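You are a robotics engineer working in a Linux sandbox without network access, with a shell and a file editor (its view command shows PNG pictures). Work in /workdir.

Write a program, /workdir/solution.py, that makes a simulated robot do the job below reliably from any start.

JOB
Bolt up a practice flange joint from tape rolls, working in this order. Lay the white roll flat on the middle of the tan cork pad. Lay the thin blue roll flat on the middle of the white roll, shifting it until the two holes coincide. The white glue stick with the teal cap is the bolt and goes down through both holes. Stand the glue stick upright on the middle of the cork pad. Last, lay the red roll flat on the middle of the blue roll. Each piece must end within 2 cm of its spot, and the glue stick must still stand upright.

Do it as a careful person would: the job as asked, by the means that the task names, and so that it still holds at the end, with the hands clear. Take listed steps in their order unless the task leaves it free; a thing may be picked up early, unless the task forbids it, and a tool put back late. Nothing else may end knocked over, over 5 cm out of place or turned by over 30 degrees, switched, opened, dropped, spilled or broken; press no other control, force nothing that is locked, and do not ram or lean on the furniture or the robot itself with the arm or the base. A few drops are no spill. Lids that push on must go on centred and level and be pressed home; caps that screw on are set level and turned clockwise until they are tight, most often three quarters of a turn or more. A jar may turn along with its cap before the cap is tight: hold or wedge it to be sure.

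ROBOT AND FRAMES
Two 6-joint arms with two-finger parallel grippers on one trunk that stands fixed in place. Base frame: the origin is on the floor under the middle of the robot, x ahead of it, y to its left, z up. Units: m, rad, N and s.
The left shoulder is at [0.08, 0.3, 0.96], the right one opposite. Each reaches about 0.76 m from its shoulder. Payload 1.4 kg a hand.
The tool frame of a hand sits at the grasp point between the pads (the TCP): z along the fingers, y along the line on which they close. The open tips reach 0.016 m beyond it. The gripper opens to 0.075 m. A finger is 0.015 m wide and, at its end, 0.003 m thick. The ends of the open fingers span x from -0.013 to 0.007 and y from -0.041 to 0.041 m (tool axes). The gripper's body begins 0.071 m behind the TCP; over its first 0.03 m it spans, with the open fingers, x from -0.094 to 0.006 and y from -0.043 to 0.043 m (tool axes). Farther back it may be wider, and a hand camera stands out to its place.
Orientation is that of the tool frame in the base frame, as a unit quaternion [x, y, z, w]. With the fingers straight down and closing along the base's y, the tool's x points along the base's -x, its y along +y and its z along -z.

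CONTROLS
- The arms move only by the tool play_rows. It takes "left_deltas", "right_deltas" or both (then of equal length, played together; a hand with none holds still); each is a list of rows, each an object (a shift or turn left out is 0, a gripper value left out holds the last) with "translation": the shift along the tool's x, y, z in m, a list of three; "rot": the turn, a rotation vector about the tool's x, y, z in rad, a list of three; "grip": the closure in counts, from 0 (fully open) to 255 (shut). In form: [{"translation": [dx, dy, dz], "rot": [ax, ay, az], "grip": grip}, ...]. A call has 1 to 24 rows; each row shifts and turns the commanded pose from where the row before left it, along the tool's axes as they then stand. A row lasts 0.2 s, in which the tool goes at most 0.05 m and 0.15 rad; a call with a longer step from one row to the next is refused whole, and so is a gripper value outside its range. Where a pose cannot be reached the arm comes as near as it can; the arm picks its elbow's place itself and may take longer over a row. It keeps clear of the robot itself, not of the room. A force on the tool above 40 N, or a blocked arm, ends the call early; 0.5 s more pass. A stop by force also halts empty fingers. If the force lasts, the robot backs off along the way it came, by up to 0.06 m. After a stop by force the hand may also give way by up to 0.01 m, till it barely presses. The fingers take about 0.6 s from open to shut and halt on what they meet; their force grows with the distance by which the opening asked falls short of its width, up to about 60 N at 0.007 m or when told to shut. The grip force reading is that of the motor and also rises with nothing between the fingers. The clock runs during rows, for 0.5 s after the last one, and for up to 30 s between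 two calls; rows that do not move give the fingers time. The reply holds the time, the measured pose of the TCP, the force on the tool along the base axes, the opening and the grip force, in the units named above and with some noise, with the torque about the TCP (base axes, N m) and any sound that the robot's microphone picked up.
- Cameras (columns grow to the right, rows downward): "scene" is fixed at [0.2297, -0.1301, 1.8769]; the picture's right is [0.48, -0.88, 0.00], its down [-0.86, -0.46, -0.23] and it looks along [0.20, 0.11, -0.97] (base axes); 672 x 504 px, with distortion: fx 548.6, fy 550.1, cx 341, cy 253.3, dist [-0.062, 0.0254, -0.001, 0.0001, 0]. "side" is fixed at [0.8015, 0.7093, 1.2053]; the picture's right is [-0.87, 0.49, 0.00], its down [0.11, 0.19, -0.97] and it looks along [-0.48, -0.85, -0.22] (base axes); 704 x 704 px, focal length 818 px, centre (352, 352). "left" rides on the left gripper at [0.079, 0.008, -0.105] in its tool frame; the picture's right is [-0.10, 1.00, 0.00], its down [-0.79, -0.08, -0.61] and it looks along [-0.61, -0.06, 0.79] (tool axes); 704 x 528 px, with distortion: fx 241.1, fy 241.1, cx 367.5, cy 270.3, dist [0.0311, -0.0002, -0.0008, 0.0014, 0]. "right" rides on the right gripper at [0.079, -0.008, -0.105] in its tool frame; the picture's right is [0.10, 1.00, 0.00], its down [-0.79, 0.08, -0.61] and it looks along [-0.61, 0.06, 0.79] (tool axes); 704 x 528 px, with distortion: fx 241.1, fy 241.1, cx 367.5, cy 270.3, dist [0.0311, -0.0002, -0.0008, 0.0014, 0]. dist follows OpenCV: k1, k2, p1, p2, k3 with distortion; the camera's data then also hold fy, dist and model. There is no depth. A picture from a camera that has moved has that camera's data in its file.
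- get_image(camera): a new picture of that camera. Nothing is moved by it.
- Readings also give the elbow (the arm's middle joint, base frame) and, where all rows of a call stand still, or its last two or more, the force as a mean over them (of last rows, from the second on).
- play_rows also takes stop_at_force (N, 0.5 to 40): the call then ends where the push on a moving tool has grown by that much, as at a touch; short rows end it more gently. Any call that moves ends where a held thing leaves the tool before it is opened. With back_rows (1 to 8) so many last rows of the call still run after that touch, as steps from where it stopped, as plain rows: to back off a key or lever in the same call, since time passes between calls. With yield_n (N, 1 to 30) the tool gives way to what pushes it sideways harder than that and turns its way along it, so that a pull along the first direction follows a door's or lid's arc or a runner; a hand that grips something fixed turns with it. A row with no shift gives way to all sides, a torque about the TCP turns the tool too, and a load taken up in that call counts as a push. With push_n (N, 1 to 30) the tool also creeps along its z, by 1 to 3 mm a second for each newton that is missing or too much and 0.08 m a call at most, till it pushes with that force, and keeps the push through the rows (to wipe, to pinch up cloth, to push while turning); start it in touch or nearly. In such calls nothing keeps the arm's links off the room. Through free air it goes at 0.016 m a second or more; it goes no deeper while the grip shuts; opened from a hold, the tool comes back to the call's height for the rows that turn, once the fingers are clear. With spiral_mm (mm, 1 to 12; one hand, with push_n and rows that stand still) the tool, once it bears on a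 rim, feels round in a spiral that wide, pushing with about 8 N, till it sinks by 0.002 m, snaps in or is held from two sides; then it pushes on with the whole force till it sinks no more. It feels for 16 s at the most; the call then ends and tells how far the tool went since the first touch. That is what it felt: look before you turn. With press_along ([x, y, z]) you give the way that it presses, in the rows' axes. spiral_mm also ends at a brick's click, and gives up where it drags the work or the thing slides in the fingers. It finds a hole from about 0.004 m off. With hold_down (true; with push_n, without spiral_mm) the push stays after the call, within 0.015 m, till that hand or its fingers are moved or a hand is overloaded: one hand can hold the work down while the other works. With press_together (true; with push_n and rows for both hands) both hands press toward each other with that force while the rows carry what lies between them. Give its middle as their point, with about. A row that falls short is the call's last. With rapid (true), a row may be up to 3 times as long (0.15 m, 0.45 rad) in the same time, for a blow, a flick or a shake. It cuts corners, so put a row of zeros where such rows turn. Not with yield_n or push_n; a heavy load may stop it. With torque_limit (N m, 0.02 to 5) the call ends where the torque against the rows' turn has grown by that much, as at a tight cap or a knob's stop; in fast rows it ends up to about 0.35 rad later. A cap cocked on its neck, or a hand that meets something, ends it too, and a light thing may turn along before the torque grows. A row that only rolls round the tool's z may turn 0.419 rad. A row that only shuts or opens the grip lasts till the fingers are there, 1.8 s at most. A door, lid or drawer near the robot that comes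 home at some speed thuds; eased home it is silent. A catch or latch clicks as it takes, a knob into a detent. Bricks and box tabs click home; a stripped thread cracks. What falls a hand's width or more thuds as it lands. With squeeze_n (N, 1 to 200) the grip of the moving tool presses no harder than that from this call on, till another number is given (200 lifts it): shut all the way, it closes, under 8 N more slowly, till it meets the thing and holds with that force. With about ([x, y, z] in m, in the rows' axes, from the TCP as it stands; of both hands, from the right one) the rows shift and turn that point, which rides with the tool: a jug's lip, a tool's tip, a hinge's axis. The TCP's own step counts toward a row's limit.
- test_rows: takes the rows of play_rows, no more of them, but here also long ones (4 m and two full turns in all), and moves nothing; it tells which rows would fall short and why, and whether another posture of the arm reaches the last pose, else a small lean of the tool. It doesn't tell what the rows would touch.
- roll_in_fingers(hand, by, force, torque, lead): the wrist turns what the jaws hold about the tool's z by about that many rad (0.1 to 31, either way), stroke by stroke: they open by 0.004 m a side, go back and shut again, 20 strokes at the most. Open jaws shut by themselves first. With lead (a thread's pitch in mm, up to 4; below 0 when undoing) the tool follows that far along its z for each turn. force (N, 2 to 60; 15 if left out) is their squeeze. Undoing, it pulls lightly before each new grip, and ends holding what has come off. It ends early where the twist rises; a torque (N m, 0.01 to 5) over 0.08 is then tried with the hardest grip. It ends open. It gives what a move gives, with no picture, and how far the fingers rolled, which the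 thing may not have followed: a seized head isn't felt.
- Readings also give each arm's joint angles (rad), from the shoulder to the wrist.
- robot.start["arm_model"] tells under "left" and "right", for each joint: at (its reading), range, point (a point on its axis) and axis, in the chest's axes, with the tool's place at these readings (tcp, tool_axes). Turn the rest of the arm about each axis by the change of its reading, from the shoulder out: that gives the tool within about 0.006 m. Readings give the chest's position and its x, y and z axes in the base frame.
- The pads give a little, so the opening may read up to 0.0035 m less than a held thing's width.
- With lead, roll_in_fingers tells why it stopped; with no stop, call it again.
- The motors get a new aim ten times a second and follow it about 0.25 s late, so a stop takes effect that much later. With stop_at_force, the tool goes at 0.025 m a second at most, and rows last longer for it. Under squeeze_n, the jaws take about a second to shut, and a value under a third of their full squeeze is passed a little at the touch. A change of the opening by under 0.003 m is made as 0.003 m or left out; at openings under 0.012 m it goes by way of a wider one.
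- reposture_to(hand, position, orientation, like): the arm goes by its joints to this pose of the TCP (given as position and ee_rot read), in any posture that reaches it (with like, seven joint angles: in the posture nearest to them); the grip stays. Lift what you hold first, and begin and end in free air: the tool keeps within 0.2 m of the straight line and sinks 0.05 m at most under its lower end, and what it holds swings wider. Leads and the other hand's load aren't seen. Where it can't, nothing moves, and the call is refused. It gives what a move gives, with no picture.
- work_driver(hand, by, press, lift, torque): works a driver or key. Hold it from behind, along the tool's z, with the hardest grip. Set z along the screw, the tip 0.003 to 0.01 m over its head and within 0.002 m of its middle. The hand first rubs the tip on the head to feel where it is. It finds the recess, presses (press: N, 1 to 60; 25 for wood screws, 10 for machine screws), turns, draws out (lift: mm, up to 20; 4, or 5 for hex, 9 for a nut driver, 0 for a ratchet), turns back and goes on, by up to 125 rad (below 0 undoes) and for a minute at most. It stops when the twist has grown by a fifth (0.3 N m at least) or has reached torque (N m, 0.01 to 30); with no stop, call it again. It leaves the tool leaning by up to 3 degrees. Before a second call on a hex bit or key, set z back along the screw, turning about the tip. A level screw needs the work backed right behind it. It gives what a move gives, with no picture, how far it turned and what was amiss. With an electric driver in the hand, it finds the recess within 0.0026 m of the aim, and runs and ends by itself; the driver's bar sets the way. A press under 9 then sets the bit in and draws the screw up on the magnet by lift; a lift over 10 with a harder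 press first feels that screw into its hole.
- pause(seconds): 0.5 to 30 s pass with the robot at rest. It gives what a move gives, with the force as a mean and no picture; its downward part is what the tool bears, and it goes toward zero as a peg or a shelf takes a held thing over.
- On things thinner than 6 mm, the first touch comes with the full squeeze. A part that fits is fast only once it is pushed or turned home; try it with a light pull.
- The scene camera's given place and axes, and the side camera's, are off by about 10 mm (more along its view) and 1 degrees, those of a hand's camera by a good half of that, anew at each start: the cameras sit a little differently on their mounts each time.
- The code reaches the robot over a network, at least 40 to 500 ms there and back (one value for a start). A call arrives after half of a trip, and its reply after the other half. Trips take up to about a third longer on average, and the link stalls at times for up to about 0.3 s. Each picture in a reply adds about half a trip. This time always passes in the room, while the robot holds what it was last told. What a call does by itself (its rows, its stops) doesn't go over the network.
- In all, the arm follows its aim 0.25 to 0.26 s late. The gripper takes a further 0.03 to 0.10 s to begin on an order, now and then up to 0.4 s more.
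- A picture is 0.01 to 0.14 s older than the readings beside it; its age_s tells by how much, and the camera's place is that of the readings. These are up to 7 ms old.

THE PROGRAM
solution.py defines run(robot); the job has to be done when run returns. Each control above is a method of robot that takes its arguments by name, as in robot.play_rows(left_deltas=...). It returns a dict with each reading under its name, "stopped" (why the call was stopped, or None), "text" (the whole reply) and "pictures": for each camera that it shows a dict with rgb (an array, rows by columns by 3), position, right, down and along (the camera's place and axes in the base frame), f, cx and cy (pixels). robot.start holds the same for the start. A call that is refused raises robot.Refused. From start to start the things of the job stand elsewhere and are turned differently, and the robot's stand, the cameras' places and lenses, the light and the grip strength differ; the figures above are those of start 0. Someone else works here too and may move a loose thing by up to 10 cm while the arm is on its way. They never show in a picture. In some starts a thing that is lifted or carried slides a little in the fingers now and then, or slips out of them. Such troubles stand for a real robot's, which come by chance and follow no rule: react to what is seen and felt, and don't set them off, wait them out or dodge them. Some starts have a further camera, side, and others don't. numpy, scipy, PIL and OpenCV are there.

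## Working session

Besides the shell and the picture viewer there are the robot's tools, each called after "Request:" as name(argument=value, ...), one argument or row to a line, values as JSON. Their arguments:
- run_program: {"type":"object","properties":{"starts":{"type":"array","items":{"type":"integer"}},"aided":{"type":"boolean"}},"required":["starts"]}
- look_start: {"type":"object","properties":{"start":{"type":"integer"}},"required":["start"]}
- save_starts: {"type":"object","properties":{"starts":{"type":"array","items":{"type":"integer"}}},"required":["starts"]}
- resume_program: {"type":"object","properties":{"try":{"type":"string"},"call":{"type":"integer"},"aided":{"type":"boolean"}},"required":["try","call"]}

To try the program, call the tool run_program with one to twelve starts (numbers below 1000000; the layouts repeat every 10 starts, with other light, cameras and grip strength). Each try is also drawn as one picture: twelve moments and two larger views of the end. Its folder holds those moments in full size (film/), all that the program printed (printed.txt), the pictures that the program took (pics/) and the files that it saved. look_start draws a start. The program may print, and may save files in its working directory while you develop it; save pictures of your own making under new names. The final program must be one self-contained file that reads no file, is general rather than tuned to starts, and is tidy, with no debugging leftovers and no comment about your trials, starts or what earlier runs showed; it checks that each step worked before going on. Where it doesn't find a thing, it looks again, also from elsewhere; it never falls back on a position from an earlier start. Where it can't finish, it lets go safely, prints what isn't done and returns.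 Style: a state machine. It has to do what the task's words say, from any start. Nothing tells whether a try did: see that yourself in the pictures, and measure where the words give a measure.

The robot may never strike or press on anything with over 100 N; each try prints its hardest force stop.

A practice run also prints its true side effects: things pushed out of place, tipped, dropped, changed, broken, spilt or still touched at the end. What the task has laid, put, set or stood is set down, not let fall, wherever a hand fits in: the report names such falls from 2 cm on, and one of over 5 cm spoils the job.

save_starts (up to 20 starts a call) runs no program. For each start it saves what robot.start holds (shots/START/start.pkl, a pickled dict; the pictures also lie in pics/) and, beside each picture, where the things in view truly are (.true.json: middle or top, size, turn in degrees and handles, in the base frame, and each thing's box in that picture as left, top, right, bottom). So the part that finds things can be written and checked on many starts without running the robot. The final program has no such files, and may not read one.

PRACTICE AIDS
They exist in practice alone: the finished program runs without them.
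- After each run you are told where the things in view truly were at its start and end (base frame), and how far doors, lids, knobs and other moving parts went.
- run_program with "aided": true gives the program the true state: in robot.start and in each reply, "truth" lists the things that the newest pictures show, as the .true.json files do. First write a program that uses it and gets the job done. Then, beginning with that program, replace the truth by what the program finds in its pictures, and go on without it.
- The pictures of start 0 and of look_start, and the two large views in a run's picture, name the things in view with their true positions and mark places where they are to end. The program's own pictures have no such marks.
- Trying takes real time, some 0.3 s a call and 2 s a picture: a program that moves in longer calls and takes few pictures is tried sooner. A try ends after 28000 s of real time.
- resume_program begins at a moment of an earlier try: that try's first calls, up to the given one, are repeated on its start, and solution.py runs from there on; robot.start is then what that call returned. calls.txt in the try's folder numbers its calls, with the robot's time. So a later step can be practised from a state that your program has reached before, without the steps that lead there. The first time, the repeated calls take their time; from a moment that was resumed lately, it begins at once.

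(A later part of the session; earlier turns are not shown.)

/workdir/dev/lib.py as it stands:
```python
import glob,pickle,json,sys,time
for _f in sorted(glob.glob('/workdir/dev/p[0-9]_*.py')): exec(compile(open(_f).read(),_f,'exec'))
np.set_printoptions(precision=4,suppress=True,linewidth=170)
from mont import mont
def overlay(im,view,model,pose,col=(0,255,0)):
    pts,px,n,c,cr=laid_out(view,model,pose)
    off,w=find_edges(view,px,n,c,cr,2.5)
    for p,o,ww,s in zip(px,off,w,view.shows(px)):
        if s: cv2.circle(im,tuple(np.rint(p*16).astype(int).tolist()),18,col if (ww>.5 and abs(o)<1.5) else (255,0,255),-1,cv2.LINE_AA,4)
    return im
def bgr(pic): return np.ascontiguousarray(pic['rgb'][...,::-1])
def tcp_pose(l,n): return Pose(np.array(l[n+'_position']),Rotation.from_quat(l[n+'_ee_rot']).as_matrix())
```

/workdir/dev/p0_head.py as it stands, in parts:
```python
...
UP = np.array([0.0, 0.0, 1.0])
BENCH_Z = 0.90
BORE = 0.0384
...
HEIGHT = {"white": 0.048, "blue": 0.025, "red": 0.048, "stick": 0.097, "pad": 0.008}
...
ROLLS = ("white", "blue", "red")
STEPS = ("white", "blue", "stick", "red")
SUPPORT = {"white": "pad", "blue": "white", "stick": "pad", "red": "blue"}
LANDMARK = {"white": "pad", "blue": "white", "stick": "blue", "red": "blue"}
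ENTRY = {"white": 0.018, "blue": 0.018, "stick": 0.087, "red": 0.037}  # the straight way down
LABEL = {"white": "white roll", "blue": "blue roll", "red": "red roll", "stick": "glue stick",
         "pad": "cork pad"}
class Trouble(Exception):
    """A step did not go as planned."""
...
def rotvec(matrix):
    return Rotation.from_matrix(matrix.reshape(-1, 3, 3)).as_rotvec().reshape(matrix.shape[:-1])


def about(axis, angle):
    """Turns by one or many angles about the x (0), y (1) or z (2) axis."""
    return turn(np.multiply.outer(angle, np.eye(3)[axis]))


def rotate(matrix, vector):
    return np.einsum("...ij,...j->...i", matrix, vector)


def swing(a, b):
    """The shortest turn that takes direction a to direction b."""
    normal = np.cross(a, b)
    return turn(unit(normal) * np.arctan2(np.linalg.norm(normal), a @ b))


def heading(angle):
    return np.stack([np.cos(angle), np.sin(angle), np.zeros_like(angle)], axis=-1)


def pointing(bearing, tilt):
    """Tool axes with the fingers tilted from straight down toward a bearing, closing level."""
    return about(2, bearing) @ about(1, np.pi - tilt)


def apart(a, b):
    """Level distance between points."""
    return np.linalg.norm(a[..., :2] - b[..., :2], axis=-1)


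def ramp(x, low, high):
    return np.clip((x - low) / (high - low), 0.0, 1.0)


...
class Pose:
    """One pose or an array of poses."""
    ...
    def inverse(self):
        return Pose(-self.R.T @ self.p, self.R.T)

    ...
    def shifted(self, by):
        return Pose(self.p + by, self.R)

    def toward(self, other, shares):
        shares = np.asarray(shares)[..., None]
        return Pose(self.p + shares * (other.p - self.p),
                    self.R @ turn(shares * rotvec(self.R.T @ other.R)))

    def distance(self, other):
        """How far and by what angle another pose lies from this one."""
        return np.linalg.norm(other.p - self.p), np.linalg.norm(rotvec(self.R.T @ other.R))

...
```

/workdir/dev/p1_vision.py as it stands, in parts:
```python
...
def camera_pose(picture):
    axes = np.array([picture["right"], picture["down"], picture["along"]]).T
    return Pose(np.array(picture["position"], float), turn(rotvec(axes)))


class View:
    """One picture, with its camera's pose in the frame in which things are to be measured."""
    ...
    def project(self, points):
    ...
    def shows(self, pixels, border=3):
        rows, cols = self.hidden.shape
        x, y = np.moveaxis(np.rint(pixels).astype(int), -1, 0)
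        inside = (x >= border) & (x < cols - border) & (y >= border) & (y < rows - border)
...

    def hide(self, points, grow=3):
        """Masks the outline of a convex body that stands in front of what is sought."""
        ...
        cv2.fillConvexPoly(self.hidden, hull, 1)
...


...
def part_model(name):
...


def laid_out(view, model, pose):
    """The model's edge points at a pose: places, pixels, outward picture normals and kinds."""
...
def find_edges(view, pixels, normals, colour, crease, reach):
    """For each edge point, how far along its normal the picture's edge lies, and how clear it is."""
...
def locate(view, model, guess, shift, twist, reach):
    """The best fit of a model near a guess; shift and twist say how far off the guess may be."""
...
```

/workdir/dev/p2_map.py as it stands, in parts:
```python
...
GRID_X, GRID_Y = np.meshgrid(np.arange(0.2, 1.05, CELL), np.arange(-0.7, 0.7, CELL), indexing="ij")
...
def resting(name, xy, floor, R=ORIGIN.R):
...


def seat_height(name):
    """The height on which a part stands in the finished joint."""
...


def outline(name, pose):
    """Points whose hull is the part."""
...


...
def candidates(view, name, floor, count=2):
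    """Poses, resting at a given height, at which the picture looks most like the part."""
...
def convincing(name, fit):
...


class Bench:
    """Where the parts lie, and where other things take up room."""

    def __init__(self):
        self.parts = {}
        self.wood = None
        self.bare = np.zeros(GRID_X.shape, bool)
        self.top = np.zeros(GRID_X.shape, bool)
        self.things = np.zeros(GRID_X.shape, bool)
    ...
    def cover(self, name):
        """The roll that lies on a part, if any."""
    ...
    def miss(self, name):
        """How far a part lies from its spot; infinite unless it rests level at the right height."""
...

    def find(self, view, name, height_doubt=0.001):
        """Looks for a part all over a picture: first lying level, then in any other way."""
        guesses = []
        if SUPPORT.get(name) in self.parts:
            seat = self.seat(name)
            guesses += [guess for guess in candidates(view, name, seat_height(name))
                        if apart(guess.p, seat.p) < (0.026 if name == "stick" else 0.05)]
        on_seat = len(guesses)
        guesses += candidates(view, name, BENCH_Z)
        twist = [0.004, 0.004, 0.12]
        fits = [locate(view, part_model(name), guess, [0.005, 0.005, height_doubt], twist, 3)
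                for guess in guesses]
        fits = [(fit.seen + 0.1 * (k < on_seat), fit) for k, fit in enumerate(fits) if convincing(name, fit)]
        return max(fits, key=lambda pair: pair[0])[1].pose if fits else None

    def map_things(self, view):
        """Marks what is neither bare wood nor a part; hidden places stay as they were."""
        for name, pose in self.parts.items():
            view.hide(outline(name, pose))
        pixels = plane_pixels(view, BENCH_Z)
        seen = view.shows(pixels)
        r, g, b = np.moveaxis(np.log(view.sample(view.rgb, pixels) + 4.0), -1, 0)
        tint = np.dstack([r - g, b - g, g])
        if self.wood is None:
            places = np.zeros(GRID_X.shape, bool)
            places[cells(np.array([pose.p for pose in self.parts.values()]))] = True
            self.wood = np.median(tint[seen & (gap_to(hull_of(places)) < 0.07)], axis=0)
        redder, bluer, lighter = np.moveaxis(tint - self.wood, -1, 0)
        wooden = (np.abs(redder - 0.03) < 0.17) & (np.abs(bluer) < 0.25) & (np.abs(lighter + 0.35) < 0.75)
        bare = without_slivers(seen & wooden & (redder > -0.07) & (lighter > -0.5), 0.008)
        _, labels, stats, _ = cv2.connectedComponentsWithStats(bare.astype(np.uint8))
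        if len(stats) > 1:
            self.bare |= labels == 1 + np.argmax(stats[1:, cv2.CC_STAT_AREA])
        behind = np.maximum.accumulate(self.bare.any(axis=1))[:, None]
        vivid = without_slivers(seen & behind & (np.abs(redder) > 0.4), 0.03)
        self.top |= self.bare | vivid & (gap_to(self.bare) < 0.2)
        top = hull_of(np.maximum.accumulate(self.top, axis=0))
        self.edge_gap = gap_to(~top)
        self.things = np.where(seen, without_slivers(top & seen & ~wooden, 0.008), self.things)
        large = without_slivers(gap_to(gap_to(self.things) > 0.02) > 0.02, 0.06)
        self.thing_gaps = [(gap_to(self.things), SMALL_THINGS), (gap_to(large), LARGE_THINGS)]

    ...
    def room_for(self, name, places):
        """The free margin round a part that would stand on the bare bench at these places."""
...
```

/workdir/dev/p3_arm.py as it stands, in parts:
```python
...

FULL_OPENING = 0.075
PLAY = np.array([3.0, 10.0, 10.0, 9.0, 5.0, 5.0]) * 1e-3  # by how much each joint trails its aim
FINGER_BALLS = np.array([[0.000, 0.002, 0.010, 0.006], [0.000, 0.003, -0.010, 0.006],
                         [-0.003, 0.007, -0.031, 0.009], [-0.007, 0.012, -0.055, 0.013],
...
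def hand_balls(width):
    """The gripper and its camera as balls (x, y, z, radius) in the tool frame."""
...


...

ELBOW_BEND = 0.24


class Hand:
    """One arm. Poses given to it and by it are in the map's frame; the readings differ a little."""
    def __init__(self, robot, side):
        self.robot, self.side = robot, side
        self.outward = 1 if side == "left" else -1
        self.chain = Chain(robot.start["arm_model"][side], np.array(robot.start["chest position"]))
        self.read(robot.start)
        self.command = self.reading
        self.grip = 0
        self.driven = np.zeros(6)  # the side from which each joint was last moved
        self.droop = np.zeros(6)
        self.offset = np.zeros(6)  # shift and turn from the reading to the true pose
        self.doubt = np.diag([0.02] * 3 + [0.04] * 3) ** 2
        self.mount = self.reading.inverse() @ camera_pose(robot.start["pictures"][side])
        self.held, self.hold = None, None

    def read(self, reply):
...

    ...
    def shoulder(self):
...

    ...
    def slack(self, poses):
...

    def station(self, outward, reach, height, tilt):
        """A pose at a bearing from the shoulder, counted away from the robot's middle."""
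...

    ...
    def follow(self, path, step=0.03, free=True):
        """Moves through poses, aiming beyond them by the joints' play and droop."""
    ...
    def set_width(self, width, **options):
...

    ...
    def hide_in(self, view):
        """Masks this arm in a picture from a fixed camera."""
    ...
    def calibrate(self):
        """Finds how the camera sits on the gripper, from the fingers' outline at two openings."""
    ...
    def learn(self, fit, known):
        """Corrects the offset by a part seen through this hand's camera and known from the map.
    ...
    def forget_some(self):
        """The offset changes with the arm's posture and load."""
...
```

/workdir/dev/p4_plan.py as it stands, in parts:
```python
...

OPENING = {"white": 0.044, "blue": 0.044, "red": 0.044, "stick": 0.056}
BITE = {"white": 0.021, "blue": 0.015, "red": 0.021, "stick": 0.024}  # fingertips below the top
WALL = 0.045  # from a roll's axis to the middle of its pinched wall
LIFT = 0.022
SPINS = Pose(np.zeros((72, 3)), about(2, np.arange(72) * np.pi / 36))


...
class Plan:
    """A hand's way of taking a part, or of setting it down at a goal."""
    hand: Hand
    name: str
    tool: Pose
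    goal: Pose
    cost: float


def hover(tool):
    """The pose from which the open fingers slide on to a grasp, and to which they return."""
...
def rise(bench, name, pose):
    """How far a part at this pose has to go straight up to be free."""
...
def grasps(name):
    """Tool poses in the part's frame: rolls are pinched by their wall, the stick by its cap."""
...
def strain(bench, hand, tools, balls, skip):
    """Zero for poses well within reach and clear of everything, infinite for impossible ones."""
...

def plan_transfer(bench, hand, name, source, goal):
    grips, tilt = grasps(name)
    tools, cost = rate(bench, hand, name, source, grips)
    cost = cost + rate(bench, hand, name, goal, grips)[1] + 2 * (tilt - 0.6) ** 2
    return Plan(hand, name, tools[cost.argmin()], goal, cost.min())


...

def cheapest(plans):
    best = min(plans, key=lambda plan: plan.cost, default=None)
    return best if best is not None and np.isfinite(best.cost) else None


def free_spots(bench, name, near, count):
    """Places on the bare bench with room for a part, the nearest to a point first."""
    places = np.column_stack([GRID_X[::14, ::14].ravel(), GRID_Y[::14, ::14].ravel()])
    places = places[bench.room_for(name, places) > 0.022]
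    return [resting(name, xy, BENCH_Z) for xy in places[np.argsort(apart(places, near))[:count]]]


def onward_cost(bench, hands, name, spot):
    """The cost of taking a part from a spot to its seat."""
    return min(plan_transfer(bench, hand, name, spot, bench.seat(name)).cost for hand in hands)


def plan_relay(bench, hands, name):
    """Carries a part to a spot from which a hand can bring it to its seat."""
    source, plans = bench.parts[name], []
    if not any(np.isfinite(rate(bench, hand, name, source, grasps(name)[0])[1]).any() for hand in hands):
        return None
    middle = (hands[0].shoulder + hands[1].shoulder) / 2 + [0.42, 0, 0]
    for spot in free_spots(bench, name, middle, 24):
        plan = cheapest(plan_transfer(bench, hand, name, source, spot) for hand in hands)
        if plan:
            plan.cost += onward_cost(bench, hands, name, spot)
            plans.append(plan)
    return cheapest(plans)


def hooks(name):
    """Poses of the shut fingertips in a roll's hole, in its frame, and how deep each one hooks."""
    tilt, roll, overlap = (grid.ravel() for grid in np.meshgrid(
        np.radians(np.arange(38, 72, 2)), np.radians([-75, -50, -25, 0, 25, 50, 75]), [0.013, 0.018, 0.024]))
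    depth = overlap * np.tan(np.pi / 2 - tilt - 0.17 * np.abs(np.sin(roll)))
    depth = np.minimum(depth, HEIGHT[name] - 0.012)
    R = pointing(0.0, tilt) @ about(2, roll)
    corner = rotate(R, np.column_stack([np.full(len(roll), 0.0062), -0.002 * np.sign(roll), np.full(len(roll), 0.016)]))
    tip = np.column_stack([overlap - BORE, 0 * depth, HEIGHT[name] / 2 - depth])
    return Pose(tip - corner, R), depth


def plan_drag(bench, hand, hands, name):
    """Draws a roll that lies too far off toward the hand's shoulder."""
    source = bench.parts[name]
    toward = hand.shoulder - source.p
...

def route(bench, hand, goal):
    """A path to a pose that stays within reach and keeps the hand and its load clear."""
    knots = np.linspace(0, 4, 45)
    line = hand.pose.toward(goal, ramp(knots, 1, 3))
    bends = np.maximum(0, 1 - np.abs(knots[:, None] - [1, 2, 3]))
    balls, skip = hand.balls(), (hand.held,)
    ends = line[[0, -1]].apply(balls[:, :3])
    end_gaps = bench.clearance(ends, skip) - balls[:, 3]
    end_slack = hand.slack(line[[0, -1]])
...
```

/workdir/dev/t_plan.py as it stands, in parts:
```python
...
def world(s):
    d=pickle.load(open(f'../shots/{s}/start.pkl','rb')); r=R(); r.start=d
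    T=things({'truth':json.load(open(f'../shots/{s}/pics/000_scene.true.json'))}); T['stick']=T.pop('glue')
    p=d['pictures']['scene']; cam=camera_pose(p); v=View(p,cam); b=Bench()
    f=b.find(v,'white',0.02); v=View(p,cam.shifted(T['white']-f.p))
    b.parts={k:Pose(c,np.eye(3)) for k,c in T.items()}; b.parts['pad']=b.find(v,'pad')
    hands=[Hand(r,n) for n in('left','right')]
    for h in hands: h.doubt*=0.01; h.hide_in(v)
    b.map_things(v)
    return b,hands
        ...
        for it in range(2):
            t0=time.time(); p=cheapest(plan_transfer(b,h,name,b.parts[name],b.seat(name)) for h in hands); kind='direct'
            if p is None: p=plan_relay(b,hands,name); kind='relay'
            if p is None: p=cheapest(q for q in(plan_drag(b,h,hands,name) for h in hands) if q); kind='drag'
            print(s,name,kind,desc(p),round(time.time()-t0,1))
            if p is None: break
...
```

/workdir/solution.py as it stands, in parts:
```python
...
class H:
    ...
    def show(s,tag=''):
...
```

```bash
cd /workdir/dev; python - <<'E'
s=open('p3_arm.py').read()
s=s.replace('''

ELBOW_BEND = 0.24
''','').replace("FULL_OPENING = 0.075\n","FULL_OPENING = 0.075\nELBOW_BEND = 0.24  # the elbow's reading when the arm is straight\n")
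open('p3_arm.py','w').write(s)

s=open('p2_map.py').read()
a=s.index("    def find(self"); b=s.index("    def map_things")
s=s[:a]+'''    def find(self, view, name, doubt=0.0):
        """Looks for a part all over a picture, whose camera's pose may be off by some doubt."""
        model, found = part_model(name), []
        shift, twist = np.array([0.005, 0.005, 0.001]) + doubt, np.array([0.004, 0.004, 0.12]) + 4 * doubt
        for floor in {BENCH_Z, seat_height(name) if SUPPORT.get(name) in self.parts else BENCH_Z}:
            for guess in candidates(view, name, floor):
                seated = floor > BENCH_Z
                if seated and apart(guess.p, self.seat(name).p) > (0.026 if name == "stick" else 0.05):
                    continue
                fit = locate(view, model, guess, shift, twist, 3 + 300 * doubt)
                if convincing(name, fit):
                    yaw = swing(fit.pose.axis, UP) @ fit.pose.R
                    found.append((fit.seen + 0.1 * seated, resting(name, fit.pose.p, floor, yaw)))
        return max(found, key=lambda pair: pair[0])[1] if found else None

'''+s[b:]
s=s.replace('''class Bench:''','''def overhead_pose(picture):
    """The fixed camera's pose, raised or lowered till the parts' sizes put them on the bench."""
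    view, errors = View(picture, camera_pose(picture)), []
    for name in ("white", "red", "pad"):
        for guess in candidates(view, name, BENCH_Z, 1):
            fit = locate(view, part_model(name), guess, [0.005, 0.005, 0.02], [0.004, 0.004, 0.12], 3)
            if convincing(name, fit):
                errors.append(fit.pose.p[2] - guess.p[2])
    return view.camera.shifted(-np.median(errors or [0.0]) * UP)


class Bench:''')
open('p2_map.py','w').write(s)

s=open('p4_plan.py').read()
s=s.replace('"stick": 0.056}','"stick": 0.046}').replace('"stick": 0.024}','"stick": 0.022}')
a=s.index("def plan_transfer"); b=s.index("def route")
s=s[:a]+'''def cheapest(plans):
    best = min(filter(None, plans), key=lambda plan: plan.cost, default=None)
    return best if best is not None and np.isfinite(best.cost) else None


class Mover:
    """Plans how one part gets to its seat: at once, by way of a free spot, or dragged first."""

    def __init__(self, bench, hands, name):
        self.bench, self.hands, self.name = bench, hands, name
        self.grips, tilt = grasps(name)
        self.tilt_cost = 2 * (tilt - 0.6) ** 2
        self.seat = bench.seat(name) if SUPPORT[name] in bench.parts else None
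        self.seat_cost = {hand: self.rate(hand, self.seat)[1] for hand in hands if self.seat}
        self.picks = {hand: self.rate(hand, bench.parts[name]) for hand in hands if name in bench.parts}

    def rate(self, hand, pose, grips=None):
        return rate(self.bench, hand, self.name, pose, self.grips if grips is None else grips)

    def carry(self, goal):
        """The next move that brings the part to a goal: setting it down if held, else taking it."""
        plans = []
        for hand in self.hands:
            if hand.held == self.name:
                tools, cost = self.rate(hand, goal, hand.hold.inverse()[None])
            elif hand in self.picks and np.isfinite(self.picks[hand][1]).any():
                tools, cost = self.picks[hand]
                cost = cost + self.rate(hand, goal)[1] + self.tilt_cost
            else:
                continue
            plans.append(Plan(hand, self.name, tools[cost.argmin()], goal, cost.min()))
        return cheapest(plans)

    def onward(self, spot):
        """The cost of taking the part from a spot to its seat."""
        return min((np.min(self.rate(hand, spot)[1] + cost + self.tilt_cost)
                    for hand, cost in self.seat_cost.items() if np.isfinite(cost).any()), default=np.inf)

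    def spots(self):
        places = np.column_stack([GRID_X[::16, ::16].ravel(), GRID_Y[::16, ::16].ravel()])
        reach = np.min([apart(places, hand.shoulder) for hand in self.hands], axis=0)
        free = (self.bench.room_for(self.name, places) > 0.02) & (reach < 0.64)
        return [resting(self.name, xy, BENCH_Z) for xy in places[free]]

    def aside(self, near):
        """A move that leaves the part on the bare bench, not far from a point."""
        plans = [self.carry(spot) for spot in sorted(self.spots(), key=lambda spot: apart(spot.p, near))[:30]]
        for plan in filter(None, plans):
            plan.cost += 10 * apart(plan.goal.p, near)
        return cheapest(plans)

    def relay(self):
        plans = [self.carry(spot) for spot in self.spots()]
        for plan in filter(None, plans):
            plan.cost += EXTRA_MOVE + self.onward(plan.goal)
        return cheapest(plans)

    def drag(self, hand):
        """Draws a roll that lies too far off toward the hand's shoulder."""
        bench, name, source = self.bench, self.name, self.bench.parts[self.name]
        away = source.p - hand.shoulder
        shapes, depth = hooks(name)
        balls, plans = hand_balls(0.0), []
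        least_room = min(0.012, bench.room_for(name, source.p) - 0.003)
        for way in np.arctan2(away[1], away[0]) + np.radians([0, -12, 12, -24, 24, -36, 36]):
            tools = Pose(source.p, about(2, way)) @ shapes
            cost = sum(strain(bench, hand, stage, balls, (name,)) for stage in (tools, hover(tools)))
            cost += EXTRA_MOVE + 12 * ramp(depth, 0.014, 0.0) ** 2
            for length in np.arange(0.02, 0.21, 0.02):
                shift = -length * heading(way)
                cost[np.isinf(strain(bench, hand, tools.shifted(shift), balls, (name,)))] = np.inf
                if np.isinf(cost.min()) or bench.room_for(name, source.p + shift) < least_room:
                    break
                goal = source.shifted(shift)
                total = cost.min() + self.onward(goal) + 4 * length
                plans.append(Plan(hand, name, tools[cost.argmin()], goal, total, dragged=True))
        return cheapest(plans)

    def best(self):
        plan = self.carry(self.seat)
        if plan and plan.cost < EXTRA_MOVE + 1.5:
            return plan
        plans = [plan, self.relay()]
        if self.name in ROLLS and self.picks and self.bench.parts[self.name].p[2] < BENCH_Z + HEIGHT[self.name]:
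            plans += [self.drag(hand) for hand in self.hands]
        return cheapest(plans)


'''+s[b:]
s=s.replace('''def cheapest(plans):
    best = min(filter''','''def hooks(name):
    """Poses of the shut fingertips in a roll's hole, in its frame, and how deep each one hooks."""
    tilt, roll, overlap = (grid.ravel() for grid in np.meshgrid(
        np.radians(np.arange(38, 72, 2)), np.radians([-90, -60, -30, 0, 30, 60, 90]),
        [-0.004, 0.006, 0.013, 0.018, 0.024, 0.030]))
    depth = overlap * np.tan(np.pi / 2 - tilt - 0.17 * np.abs(np.sin(roll)))
    depth = depth.clip(0, HEIGHT[name] - 0.012)
    R = pointing(0.0, tilt) @ about(2, roll)
    corner = rotate(R, np.array([0.0062, 0.0, 0.016]))
    tip = np.column_stack([overlap - BORE, 0 * depth, HEIGHT[name] / 2 - depth])
    return Pose(tip - corner, R), depth


def cheapest(plans):
    best = min(filter''')
s=s.replace("    cost: float\n","    cost: float\n    dragged: bool = False\n").replace("LIFT = 0.022\n","LIFT = 0.022\nEXTRA_MOVE = 3.5  # the cost of handling a part once more\n")
open('p4_plan.py','w').write(s)
s=open('p0_head.py').read()
s=s.replace('ENTRY = {"white": 0.018,','ENTRY = {"white": 0.055,')
open('p0_head.py','w').write(s)
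s=open('t_plan.py').read()
a=s.index("            t0=time.time(); p=cheapest"); b=s.index("            print(s,name")
s=s[:a]+"            t0=time.time(); p=Mover(b,hands,name).best(); kind='none' if p is None else 'drag' if p.dragged else 'direct' if apart(p.goal.p,b.seat(name).p)<.001 else 'relay'\n"+s[b:]
s=s.replace("f=b.find(v,'white',0.02); v=View(p,cam.shifted(T['white']-f.p))","cam=overhead_pose(p); v=View(p,cam); f=b.find(v,'white'); v=View(p,cam.shifted(T['white']-f.p))")
open('t_plan.py','w').write(s)
E
cat > p5_job.py <<'E'
# ---------------------------------------------------------------------------- the state machine

PARK = (35, 0.25, 1.00, 12)  # degrees outward, reach, height and degrees of tilt
LOOKOUTS = ((-15, 0.32, 1.07, 38), (-35, 0.36, 1.09, 48), (5, 0.36, 1.09, 48))
GRIPPED = {"white": (0.010, 0.028), "blue": (0.010, 0.028), "red": (0.010, 0.028), "stick": (0.017, 0.029)}
SQUEEZE = {"white": 200, "blue": 200, "red": 200, "stick": 35}
WELL_SET, SET = 0.007, 0.016  # a part farther from its spot is set again: at first, and at the most
MOST_TROUBLES, MOST_MOVES = 16, 45


class Job:
    """Each state is a method that does its work and returns the next state."""

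    def __init__(self, robot):
        self.robot = robot
        self.hands = [Hand(robot, side) for side in ("left", "right")]
        self.unaligned = list(self.hands)
        self.bench = Bench()
        self.overhead = None
        self.plan = None
        self.taken_from = None
        self.laid = set()
        self.settings = Counter()
        self.searches = self.moves = self.troubles = 0

    def run(self):
        state = self.get_ready
        while state:
            try:
                state = state()
            except (Trouble, self.robot.Refused) as trouble:
                print(f"Trouble: {trouble}.")
                self.troubles += 1
                if state == self.give_up:
                    state = self.report
                else:
                    state = self.recover if self.troubles < MOST_TROUBLES else self.give_up

    # States

    def get_ready(self):
        for hand in self.hands:
            hand.move(hand.pose.shifted([-0.03, 0.0, 0.115]), within=0.02, step=0.03)
            hand.move(hand.station(*PARK), within=0.02, step=0.03)
        return self.survey

    def survey(self):
        """Brings the map up to date from the overhead camera."""
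        for hand in self.hands:
            if not hand.held:
                self.park(hand)
        picture = self.robot.get_image(camera="scene")["pictures"]["scene"]
        self.overhead = self.overhead or overhead_pose(picture)
        view, parts = View(picture, self.overhead), self.bench.parts
        for hand in self.hands:
            hand.hide_in(view)
        for name in self.not_held():
            if name in parts and self.bench.cover(name):
                continue
            pose = self.bench.find(view, name)
            if pose:
                parts[name] = pose
            elif name in parts and view.shows(view.project(outline(name, parts[name]))).mean() > 0.75:
                del parts[name]
        if parts:
            self.bench.map_things(view)
        if self.unaligned:
            return self.align
        return self.search if self.missing() else self.choose

    def align(self):
        """Ties each hand's camera to its fingers, and its readings to the map."""
        hand = self.unaligned[0]
        for lookout in LOOKOUTS:
            self.travel(hand, hand.station(*lookout))
            if hand.calibrate():
                break
        view, tool = hand.view(), hand.pose
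        for name in sorted(self.bench.parts, key=lambda name: apart(self.bench.parts[name].p, tool.p))[:4]:
            view.camera = hand.pose @ hand.mount
            fit = self.sight(view, name, self.bench.parts[name])
            if fit:
                hand.learn(fit, self.bench.parts[name])
        self.park(self.unaligned.pop(0))
        return self.align if self.unaligned else self.survey

    def search(self):
        """Looks from elsewhere for what the overhead picture did not show."""
        print("Looking again for the " + ", ".join(LABEL[name] for name in self.missing()) + ".")
        self.searches += 1
        if self.searches > 2 + len(LOOKOUTS):
            return self.give_up
        loaded = self.loaded()
        if loaded and self.searches == 1:
            self.travel(loaded, self.taken_from)
        elif self.searches > 1:
            for hand in self.hands:
                if not hand.held:
                    self.travel(hand, hand.station(*LOOKOUTS[self.searches % len(LOOKOUTS)]))
                view = hand.view()
                for name in self.missing():
                    pose = self.bench.find(view, name, doubt=0.01)
                    if pose:
                        self.bench.parts[name] = pose
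                if not hand.held:
                    self.park(hand)
        return self.survey if self.missing() else self.choose

    def choose(self):
        """Plans the next move of the first step that is not done."""
        self.searches = 0
        self.moves += 1
        name, loaded = next(iter(self.undone()), None), self.loaded()
        if name is None:
            return self.report
        in_the_way = self.in_the_way(name)
        if loaded and (loaded.held != name or in_the_way):
            self.plan = Mover(self.bench, self.hands, loaded.held).aside(loaded.pose.p)
        elif in_the_way:
            self.plan = Mover(self.bench, self.hands, in_the_way).aside(self.bench.parts[in_the_way].p)
        else:
            self.plan = Mover(self.bench, self.hands, name).best()
        if self.moves > MOST_MOVES:
            return self.give_up
        if self.plan is None:
            raise Trouble(f"no way to bring the {LABEL[name]} to its place")
        for hand in self.hands:
            if hand is not self.plan.hand:
                self.park(hand)
        return self.place if loaded else self.drag if self.plan.dragged else self.pick

    def pick(self):
        hand, name = self.plan.hand, self.plan.name
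        hand.set_width(OPENING[name])
        if not self.home_in():
            return self.choose
        hand.move(self.aim()[0], step=0.012)
        tool, pose = self.aim()
        if hand.pose.distance(tool)[0] > 0.003:
            hand.move(tool, step=0.012)
        hand.set_width(0.0, squeeze_n=SQUEEZE[name])
        if not GRIPPED[name][0] < hand.width < GRIPPED[name][1]:
            raise Trouble(f"the fingers missed the {LABEL[name]}")
        hand.held, hand.hold = name, hand.pose.inverse() @ pose
        del self.bench.parts[name]
        self.laid.discard(name)
        self.taken_from = tool.shifted(rise(self.bench, name, pose) * UP)
        hand.move(self.taken_from, within=0.006, step=0.012)
        self.check_hold(hand, hand.view())
        print(f"Took the {LABEL[name]} with the {hand.side} hand.")
        return self.survey

    def place(self):
        hand, name, goal = self.plan.hand, self.plan.name, self.plan.goal
        above = rise(self.bench, name, goal) * UP
        self.travel(hand, self.plan.tool.shifted(above))
        for _ in range(3):
            tool = self.line_up()
            if apart(hand.pose.p, tool.p) < 0.003 and hand.pose.distance(tool)[1] < 0.03:
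                break
            hand.move(tool.shifted(above), step=0.012)
        hand.move(tool.shifted(0.007 * UP), step=0.012)
        tool = self.line_up(last=True)
        hand.move(tool.shifted(0.004 * UP), within=0.0015, step=0.008)
        self.touch_down(hand, tool)
        self.bench.parts[name] = resting(name, (hand.pose @ hand.hold).p, goal.p[2] - HEIGHT[name] / 2)
        hand.held = None
        hand.set_width(hand.width + 0.02)
        if goal.p[2] - HEIGHT[name] / 2 > BENCH_Z + 0.001:
            self.laid.add(name)
            self.settings[name] += 1
        hand.move(hover(hand.pose), within=0.02, step=0.012)
        print(f"Set the {LABEL[name]} down.")
        return self.survey

    def drag(self):
        hand, name = self.plan.hand, self.plan.name
        hand.set_width(0.0, squeeze_n=SQUEEZE[name])
        if not self.home_in():
            return self.choose
        hand.move(self.aim()[0].shifted(0.012 * UP), within=0.003, step=0.012)
        tool = self.aim()[0].shifted(-0.008 * UP)
        end = tool.shifted((self.plan.goal.p - self.bench.parts[name].p) * 1.05)
        hand.follow([tool], step=0.008, free=False)
        hand.follow(list(tool.toward(end, np.linspace(0, 1, 16)[1:])), step=0.008, free=False)
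        self.bench.parts[name] = self.plan.goal
        hand.move(hand.pose.shifted(0.035 * UP), within=0.02, step=0.012)
        print(f"Drew the {LABEL[name]} nearer.")
        return self.survey

    def recover(self):
        """Frees the hand that was at work, and looks anew."""
        if self.plan:
            hand, self.plan = self.plan.hand, None
            hand.read(self.robot.pause(seconds=1.0))
            if hand.held and not GRIPPED[hand.held][0] < hand.width < GRIPPED[hand.held][1]:
                print(f"The {LABEL[hand.held]} has slipped out of the fingers.")
                hand.held = None
            if hand.held:
                part = hand.pose @ hand.hold
                floor = seat_height(hand.held) if rise(self.bench, hand.held, part) > LIFT else BENCH_Z
                lack = floor + HEIGHT[hand.held] / 2 + rise(self.bench, hand.held, part) - part.p[2]
                hand.move(hand.pose.shifted(max(lack, 0.0) * UP), within=0.02, step=0.012)
            else:
                if hand.grip == 255 and hand.width > 0.005:
                    hand.set_width(hand.width + 0.02)
                hand.move(hover(hand.pose), within=0.02, step=0.012)
        return self.survey

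    def give_up(self):
        """Sets down what is held and clears the hands."""
        loaded = self.loaded()
        if loaded:
            self.plan = Mover(self.bench, self.hands, loaded.held).aside(loaded.pose.p)
            if self.plan:
                self.place()
        for hand in self.hands:
            if not hand.held:
                self.park(hand)
        return self.report

    def report(self):
        undone = self.undone()
        print("Not in place: " + ", ".join(LABEL[name] for name in undone) + "." if undone else "The joint is done.")

    # What is known

    def loaded(self):
        return next((hand for hand in self.hands if hand.held), None)

    def not_held(self):
        return [name for name in (*reversed(STEPS), "pad") if all(hand.held != name for hand in self.hands)]

    def missing(self):
        """What the next step needs and the map lacks."""
        step = next(iter(self.undone()), None)
        return [name for name in self.not_held()
                if name not in self.bench.parts and step and name in (step, "pad", *STEPS[:STEPS.index(step)])]

    def undone(self):
        def done(name):
            final = self.settings[name] >= 3 or any(later in self.laid for later in STEPS[STEPS.index(name) + 1:])
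            return name in self.laid and self.bench.miss(name) < (SET if final else WELL_SET)
        return [name for name in STEPS if not done(name)]

    def in_the_way(self, name):
        """A later part that lies on this one or on its seat, and has to be taken off first."""
        parts, seat = self.bench.parts, self.bench.seat(name)
        for later in reversed(STEPS[STEPS.index(name) + 1:]):
            if later in parts and (apart(parts[later].p, seat.p) < 0.05
                                   or name in parts and self.bench.cover(name) == later):
                return later
        return None

    # Skills

    def travel(self, hand, goal):
        hand.follow(route(self.bench, hand, goal), step=0.022 if hand.held else 0.035)
        hand.forget_some()

    def park(self, hand):
        if hand.pose.distance(hand.station(*PARK))[0] > 0.06:
            self.travel(hand, hand.station(*PARK))

    @staticmethod
    def sight(view, name, guess, twist=0.04):
        """Fits a part in a hand's picture, first close to the guess and then more widely."""
        fits = []
        for shift, scale, reach in ((0.005, 1, 5), (0.012, 1.5, 8), (0.025, 2, 13)):
            fits.append(locate(view, part_model(name), guess, shift, scale * twist, reach))
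            if fits[-1].share > 0.75 and convincing(name, fits[-1]):
                break
        best = max(fits, key=lambda fit: fit.seen)
        return best if convincing(name, best) and best.share > 0.5 else None

    def measure(self, hand, view, name):
        """The pose of a part on the bench as the hand's camera sees it, or None."""
        known, eye = self.bench.parts[name], view.camera.p
        if hand.held:
            view.hide(outline(hand.held, hand.pose @ hand.hold))
        for other, pose in self.bench.parts.items():
            if other != "pad" and 0.06 < apart(pose.p, eye) < apart(known.p, eye) - 0.05:
                view.hide(outline(other, pose))
        fit = self.sight(view, name, known)
        return fit and hand.learn(fit, known)

    def aim(self):
        """The planned tool pose, carried along with the part as it is seen, and the part's pose."""
        hand, name, tool = self.plan.hand, self.plan.name, self.plan.tool
        known, pose = self.bench.parts[name], self.measure(hand, hand.view(), name)
        if pose is None or np.linalg.norm(pose.p - known.p) > 0.02:
            del self.bench.parts[name]
            raise Trouble(f"the {LABEL[name]} is not where it was")
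        tilted = swing(known.axis, pose.axis) if known.axis @ pose.axis < np.cos(0.07) else np.eye(3)
        pose = Pose(pose.p, tilted @ known.R)
        return pose @ known.inverse() @ tool, pose

    def home_in(self):
        """Goes to hover over the part. False if, seen from there, the plan is out of reach."""
        hand = self.plan.hand
        self.travel(hand, hover(self.plan.tool))
        tool, pose = self.aim()
        if hand.slack(tool) < -0.002:
            self.bench.parts[self.plan.name] = pose
            return False
        hand.move(hover(tool), within=0.004)
        return True

    def check_hold(self, hand, view):
        """Measures how the part sits in the fingers."""
        name = hand.held
        if not GRIPPED[name][0] < hand.width < GRIPPED[name][1]:
            raise Trouble(f"the {LABEL[name]} is no longer held")
        expected = hand.pose @ hand.hold
        fit = self.sight(view, name, expected, twist=0.1)
        if fit:
            hand.hold = hand.pose.inverse() @ Pose(fit.pose.p, swing(expected.axis, fit.pose.axis) @ expected.R)

    def line_up(self, last=False):
        """The tool pose that stands the held part upright on its goal, as both are seen now."""
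        hand, name, goal = self.plan.hand, self.plan.name, self.plan.goal
        view = hand.view()
        if not (last and name == "stick"):
            self.check_hold(hand, view)
        if goal.p[2] - HEIGHT[name] / 2 > BENCH_Z + 0.001 and not (last and name == "white"):
            landmark = LANDMARK[name]
            known, pose = self.bench.parts[landmark], self.measure(hand, view, landmark)
            if pose and np.linalg.norm(pose.p - known.p) < 0.02:
                goal = self.plan.goal = self.bench.seat(name).shifted(pose.p - known.p)
            elif not last:
                del self.bench.parts[landmark]
                raise Trouble(f"the {LABEL[landmark]} is not where it was")
        R = swing(self.plan.tool.R @ hand.hold.axis, UP) @ self.plan.tool.R
        return Pose(goal.p - R @ hand.hold.p, R)

    @staticmethod
    def touch_down(hand, tool):
        """Lowers the aim until the hand no longer follows it."""
        for depth in np.arange(0.004, 0.032, 0.004):
            hand.follow([tool.shifted(-depth * UP)], step=0.006, free=False)
            if hand.pose.p[2] > tool.p[2] - depth + 0.004:
                return
        raise Trouble("nothing bears the part")


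def run(robot):
    Job(robot).run()
E
cat > shim.py <<'E'


# ---- dev shim
import time as _t, pickle as _pk
np.set_printoptions(precision=4,suppress=True,linewidth=170)
_N=[0]
def _ov(view,items,tag):
    im=np.ascontiguousarray(view.rgb[...,::-1]).clip(0,255).astype(np.uint8)
    im[view.hidden>0]=im[view.hidden>0]*0.75
    for name,pose in items:
        pts,px,n,c,cr=laid_out(view,part_model(name),pose); off,w=find_edges(view,px,n,c,cr,2.5)
        for p,o,ww,s in zip(px,off,w,view.shows(px)):
            if s: cv2.circle(im,tuple(np.rint(p*16).astype(int).tolist()),18,(0,255,0) if (ww>.5 and abs(o)<1.5) else (255,0,255),-1,cv2.LINE_AA,4)
    _N[0]+=1; cv2.imwrite(f'ov{_N[0]:03d}_{tag}.jpg',im,[1,85]); return _N[0]
def _mm(v): return np.rint(np.asarray(v)*1e3).astype(int)
def _dg(v): return np.degrees(v).round(1)
_sight=Job.sight
def sight(view,name,guess,*a,**k):
    f=_sight(view,name,guess,*a,**k); n=_ov(view,[(name,f.pose if f else guess)],name)
    print(f'    ov{n} {name}',f'share {f.share:.2f} seen {f.seen:.2f} d {_mm(f.pose.p-guess.p)} tilt {_dg(rotvec(swing(guess.axis,f.pose.axis)))}' if f else 'NOT SEEN')
    return f
Job.sight=staticmethod(sight)
_mt=Bench.map_things
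def mt(self,view):
    n=_ov(view,list(self.parts.items()),'scene'); _mt(self,view)
    print(f'    ov{n} map',{k:_mm(p.p).tolist()+([round(float(np.degrees(p.lean)))] if p.lean>.03 else []) for k,p in self.parts.items()},'miss',{k:round(float(self.miss(k))*1e3,1) for k in STEPS if self.miss(k)<.05})
Bench.map_things=mt
_play=Hand.play; _CALLS=[0]
def _wrap(name):
    f=getattr(Job,name)
    def g(self):
        t=_t.process_time(); p=self.plan
        if name in('pick','place','drag'):
            z=p.tool.axis; rad=p.tool.p-p.hand.shoulder
            print(f"[{_CALLS[0]}] {name} {p.name} {p.hand.side} cost {p.cost:.2f} tilt {np.degrees(np.arccos(-z[2])):.0f} off {np.degrees(np.arctan2(z[1],z[0])-np.arctan2(rad[1],rad[0])):.0f} roll {np.degrees(np.arcsin(p.tool.R[2,1])):.0f} slack {p.hand.slack(p.tool)*1e3:.0f} goal {_mm(p.goal.p)}")
        elif name!='choose': print(f'[{_CALLS[0]}] {name}')
        r=f(self)
        if name in('pick','place','drag','align'): print('    offsets',[(_mm(h.offset[:3]).tolist(),_dg(h.offset[3:]).tolist()) for h in self.hands if name=='align' or h is p.hand],f'cpu {_t.process_time()-t:.0f}')
        return r
    setattr(Job,name,g)
for _n in('get_ready','survey','align','search','choose','pick','place','drag','recover','give_up'): _wrap(_n)
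_move=Hand.move
def move(self,goal,*a,**k):
    c=_CALLS[0]; _move(self,goal,*a,**k)
    if VERBOSE: print(f'      move {_CALLS[0]-c} calls err {_mm(self.pose.p-goal.p)} {_dg(rotvec(self.pose.R@goal.R.T))} w {self.width} droop {_mm(self.droop)}')
Hand.move=move
_td=Job.touch_down
def td(hand,tool):
    c=_CALLS[0]; _td(hand,tool); print(f'      touch {_CALLS[0]-c} calls at {_mm(hand.pose.p-tool.p)} hold {_mm(hand.hold.p)} lean {_dg((hand.pose@hand.hold).lean)}')
Job.touch_down=staticmethod(td)
class _Rob:
    def __init__(s,r): s._r=r; s.start=r.start; s.Refused=r.Refused; s.log=[]
    def __getattr__(s,n):
        def f(**k):
            _CALLS[0]+=1; r=getattr(s._r,n)(**k)
            s.log.append((n,k,{a:({c:{x:y for x,y in p.items() if x!='rgb'} for c,p in b.items()} if a=='pictures' else b) for a,b in r.items()}))
            if r.get('stopped') or 'sound' in r.get('text',''): print(f'    !! call {_CALLS[0]}',r.get('stopped'),[l for l in r['text'].split('\n') if 'sound' in l])
            return r
        return f
VERBOSE=True
_run=run
def run(robot):
    r=_Rob(robot)
    try: _run(r)
    finally:
        _pk.dump(dict(start={a:({c:{x:y for x,y in p.items() if x!='rgb'} for c,p in b.items()} if a=='pictures' else b) for a,b in robot.start.items()},log=r.log),open('log.pkl','wb'))
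        print('\n'*3+'cpu',round(_t.process_time()),'calls',_CALLS[0])
E
cat > build.sh <<'E'
#!/bin/bash
cd /workdir/dev; cat p[0-9]_*.py > ../solution.py; if [ "$1" != final ]; then cat shim.py $1 >> ../solution.py; fi; python -m pyflakes ../solution.py 2>/dev/null | head; python -c "import ast;ast.parse(open('/workdir/solution.py').read())"
E
chmod +x build.sh; ./build.sh; python t_plan.py 3 7 9 | grep -v "white\|stick"
```

```text
3 blue drag l cost 7.21 tilt 46 off -0 roll 0 slack 41 goal [0.579 0.095] 2.0
3 blue direct r cost 2.79 tilt 53 off 4 roll 0 slack 29 goal [ 0.645 -0.109] 0.3
3 red drag r cost 11.37 tilt 70 off -12 roll 28 slack 8 goal [ 0.717 -0.281] 1.7
3 red direct r cost 1.56 tilt 59 off 9 roll 0 slack 43 goal [ 0.645 -0.109] 0.2
7 blue direct l cost 2.06 tilt 53 off -25 roll 0 slack 35 goal [ 0.561 -0.018] 0.2
7 red drag r cost 9.04 tilt 64 off 12 roll -64 slack 3 goal [ 0.695 -0.16 ] 4.0
7 red direct r cost 1.10 tilt 56 off -14 roll 0 slack 40 goal [ 0.561 -0.018] 0.2
9 blue direct l cost 4.70 tilt 53 off -33 roll 0 slack 65 goal [ 0.62  -0.024] 0.2
9 red drag r cost 10.54 tilt 66 off -0 roll -66 slack 3 goal [ 0.695 -0.195] 3.3
9 red direct r cost 1.79 tilt 59 off 2 roll 0 slack 53 goal [ 0.62  -0.024] 0.2
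```

```bash
cd /workdir/dev; sed -i 's/cost += EXTRA_MOVE + 12 \* ramp/cost += 2 * EXTRA_MOVE + 12 * ramp/' p4_plan.py; ./build.sh; python t_plan.py 3 | grep -v "white\|stick"
```

```text
3 blue drag l cost 10.71 tilt 46 off -0 roll 0 slack 41 goal [0.579 0.095] 2.1
3 blue direct r cost 2.79 tilt 53 off 4 roll 0 slack 29 goal [ 0.645 -0.109] 0.3
3 red drag r cost 14.87 tilt 70 off -12 roll 28 slack 8 goal [ 0.717 -0.281] 1.9
3 red direct r cost 1.56 tilt 59 off 9 roll 0 slack 43 goal [ 0.645 -0.109] 0.2
```

Request:
run_program(
  starts=[0],
)

```text
start 0: the program ran to its end; ended at 207 s after 135 calls; force stops 0; side effects: none; picture: runs/006_start0/film.png
truly, at the start (base frame, m): parcel tape roll middle [0.433, -0.212, 0.924], turned 81.0 degrees; cork pad middle [0.469, -0.045, 0.904], turned -106.0 degrees; masking tape middle [0.617, 0.064, 0.912], turned -79.0 degrees; glue stick middle [0.42, 0.265, 0.948], turned -14.0 degrees; parcel tape roll middle [0.586, -0.268, 0.924], turned -98.0 degrees; wax sponge middle [0.53, 0.224, 0.916]; care cards drawer middle [0.542, -0.46, 0.755], slid to 0.0 (shut 0.0, open 0.32); swing tags drawer middle [0.542, 0.08, 0.755], slid to 0.0 (shut 0.0, open 0.32); open wax tin middle [0.7, 0.31, 0.908], turned -180.0 degrees
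truly, at the end (base frame, m): parcel tape roll middle [0.47, -0.044, 0.932], turned 102.0 degrees; cork pad middle [0.469, -0.045, 0.904], turned -106.0 degrees; masking tape middle [0.472, -0.048, 0.968], turned -91.0 degrees; glue stick middle [0.472, -0.046, 0.956], turned -49.0 degrees; parcel tape roll middle [0.472, -0.047, 1.005], turned -63.0 degrees; wax sponge middle [0.53, 0.224, 0.916]; care cards drawer middle [0.542, -0.46, 0.755], slid to 0.0 (shut 0.0, open 0.32)
truly, parts that move: care cards drawer slides from 0 (shut) to 320 (open) mm: 0 at the start, 0 to 0 on the way, 0 at the end; swing tags drawer slides from 0 (shut) to 320 (open) mm: 0 at the start, 0 to 0 on the way, 0 at the end; sensitivity dial turns from 0 (shut) to 70 (open) degrees: -0 at the start, -0 to -0 on the way, -0 at the end
  2]
      touch 1 calls at [1 0 1] hold [30  0 27] lean 0.5
      move 1 calls err [1 0 7] [-0.5 -0.4 -0. ] w 0.0439 droop [-2 -7  9 -8  7  2]
Set the glue stick down.
    offsets [([17, 10, -2], [0.9, -0.5, -0.6])] cpu 1
[100] survey
    ov42 map {'red': [604, -261, 924], 'pad': [488, -36, 904], 'white': [490, -35, 932], 'blue': [491, -39, 968], 'stick': [491, -37, 956]} miss {'white': 1.4, 'blue': 4.4, 'stick': 3.0}
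[102] pick red right cost 0.53 tilt 35 off 1 roll -0 slack 70 goal [ 491  -39 1005]
    ov43 red share 0.79 seen 0.78 d [ 5 -4 -1] tilt [-1.4 -0.8 -0. ]
      move 1 calls err [2 1 2] [ 0.3 -0.6  0.2] w 0.0442 droop [ 1  4  3  4 -1  0]
    ov44 red share 0.78 seen 0.76 d [ 1 -1  0] tilt [-0.3 -0.2 -0. ]
      move 4 calls err [-1  0  0] [ 0.   0.2 -0.1] w 0.0442 droop [ 1 -4 -4 -1  2  1]
    ov45 red share 0.76 seen 0.67 d [1 0 1] tilt [ 0.1 -0.1  0. ]
      move 1 calls err [-3 -1  0] [ 0.1  0.7 -0. ] w 0.0163 droop [  2  -1  -6 -15  -1   1]
    ov46 red share 0.80 seen 0.62 d [-1  1  0] tilt [-0.1  0.2  0. ]
Took the red roll with the right hand.
    offsets [([18, 7, -5], [-1.9, 2.4, -0.4])] cpu 1
[115] survey
    ov47 map {'pad': [488, -36, 904], 'white': [490, -35, 932], 'blue': [491, -39, 968], 'stick': [491, -37, 956]} miss {'white': 1.4, 'blue': 4.4, 'stick': 2.9}
[116] place red right cost 0.57 tilt 35 off 8 roll 0 slack 65 goal [ 491  -39 1005]
    ov48 red share 0.80 seen 0.62 d [0 0 0] tilt [ 0.5  0.1 -0. ]
    ov49 blue share 0.68 seen 0.35 d [-6  4  1] tilt [ 1.3  0.6 -0. ]
      move 3 calls err [1 1 0] [ 0.4 -0.3  0.1] w 0.0163 droop [  4 -11  -2 -13  -8  -3]
    ov50 red share 0.79 seen 0.61 d [0 0 0] tilt [-0.1 -0.1 -0. ]
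    ov51 blue share 0.69 seen 0.35 d [-1  0  1] tilt [ 1.   0.3 -0. ]
      move 2 calls err [-1  0  1] [ 0. -0.  0.] w 0.0163 droop [  4  -5 -18  -7  -7  -1]
    ov52 red share 0.82 seen 0.64 d [-1  0  0] tilt [-0.1  0.1 -0. ]
    ov53 blue NOT SEEN
      move 4 calls err [ 0  0 -3] [-0.2  0.2 -0.2] w 0.0163 droop [  4 -12 -13 -10  -7  -3]
      touch 1 calls at [1 0 2] hold [ 11 -43  17] lean 1.0
      move 1 calls err [2 1 8] [ 1.  -1.7  0. ] w 0.036 droop [  5   6 -20  14  -5  -1]
Set the red roll down.
    offsets [([22, 5, -8], [-3.1, 1.9, -0.6])] cpu 3
[133] survey
    ov54 map {'pad': [488, -36, 904], 'white': [490, -35, 932], 'blue': [491, -39, 968], 'stick': [491, -37, 956], 'red': [491, -39, 1005]} miss {'white': 1.4, 'blue': 4.4, 'stick': 2.9, 'red': 0.6}
The joint is done.



cpu 31 calls 135
```

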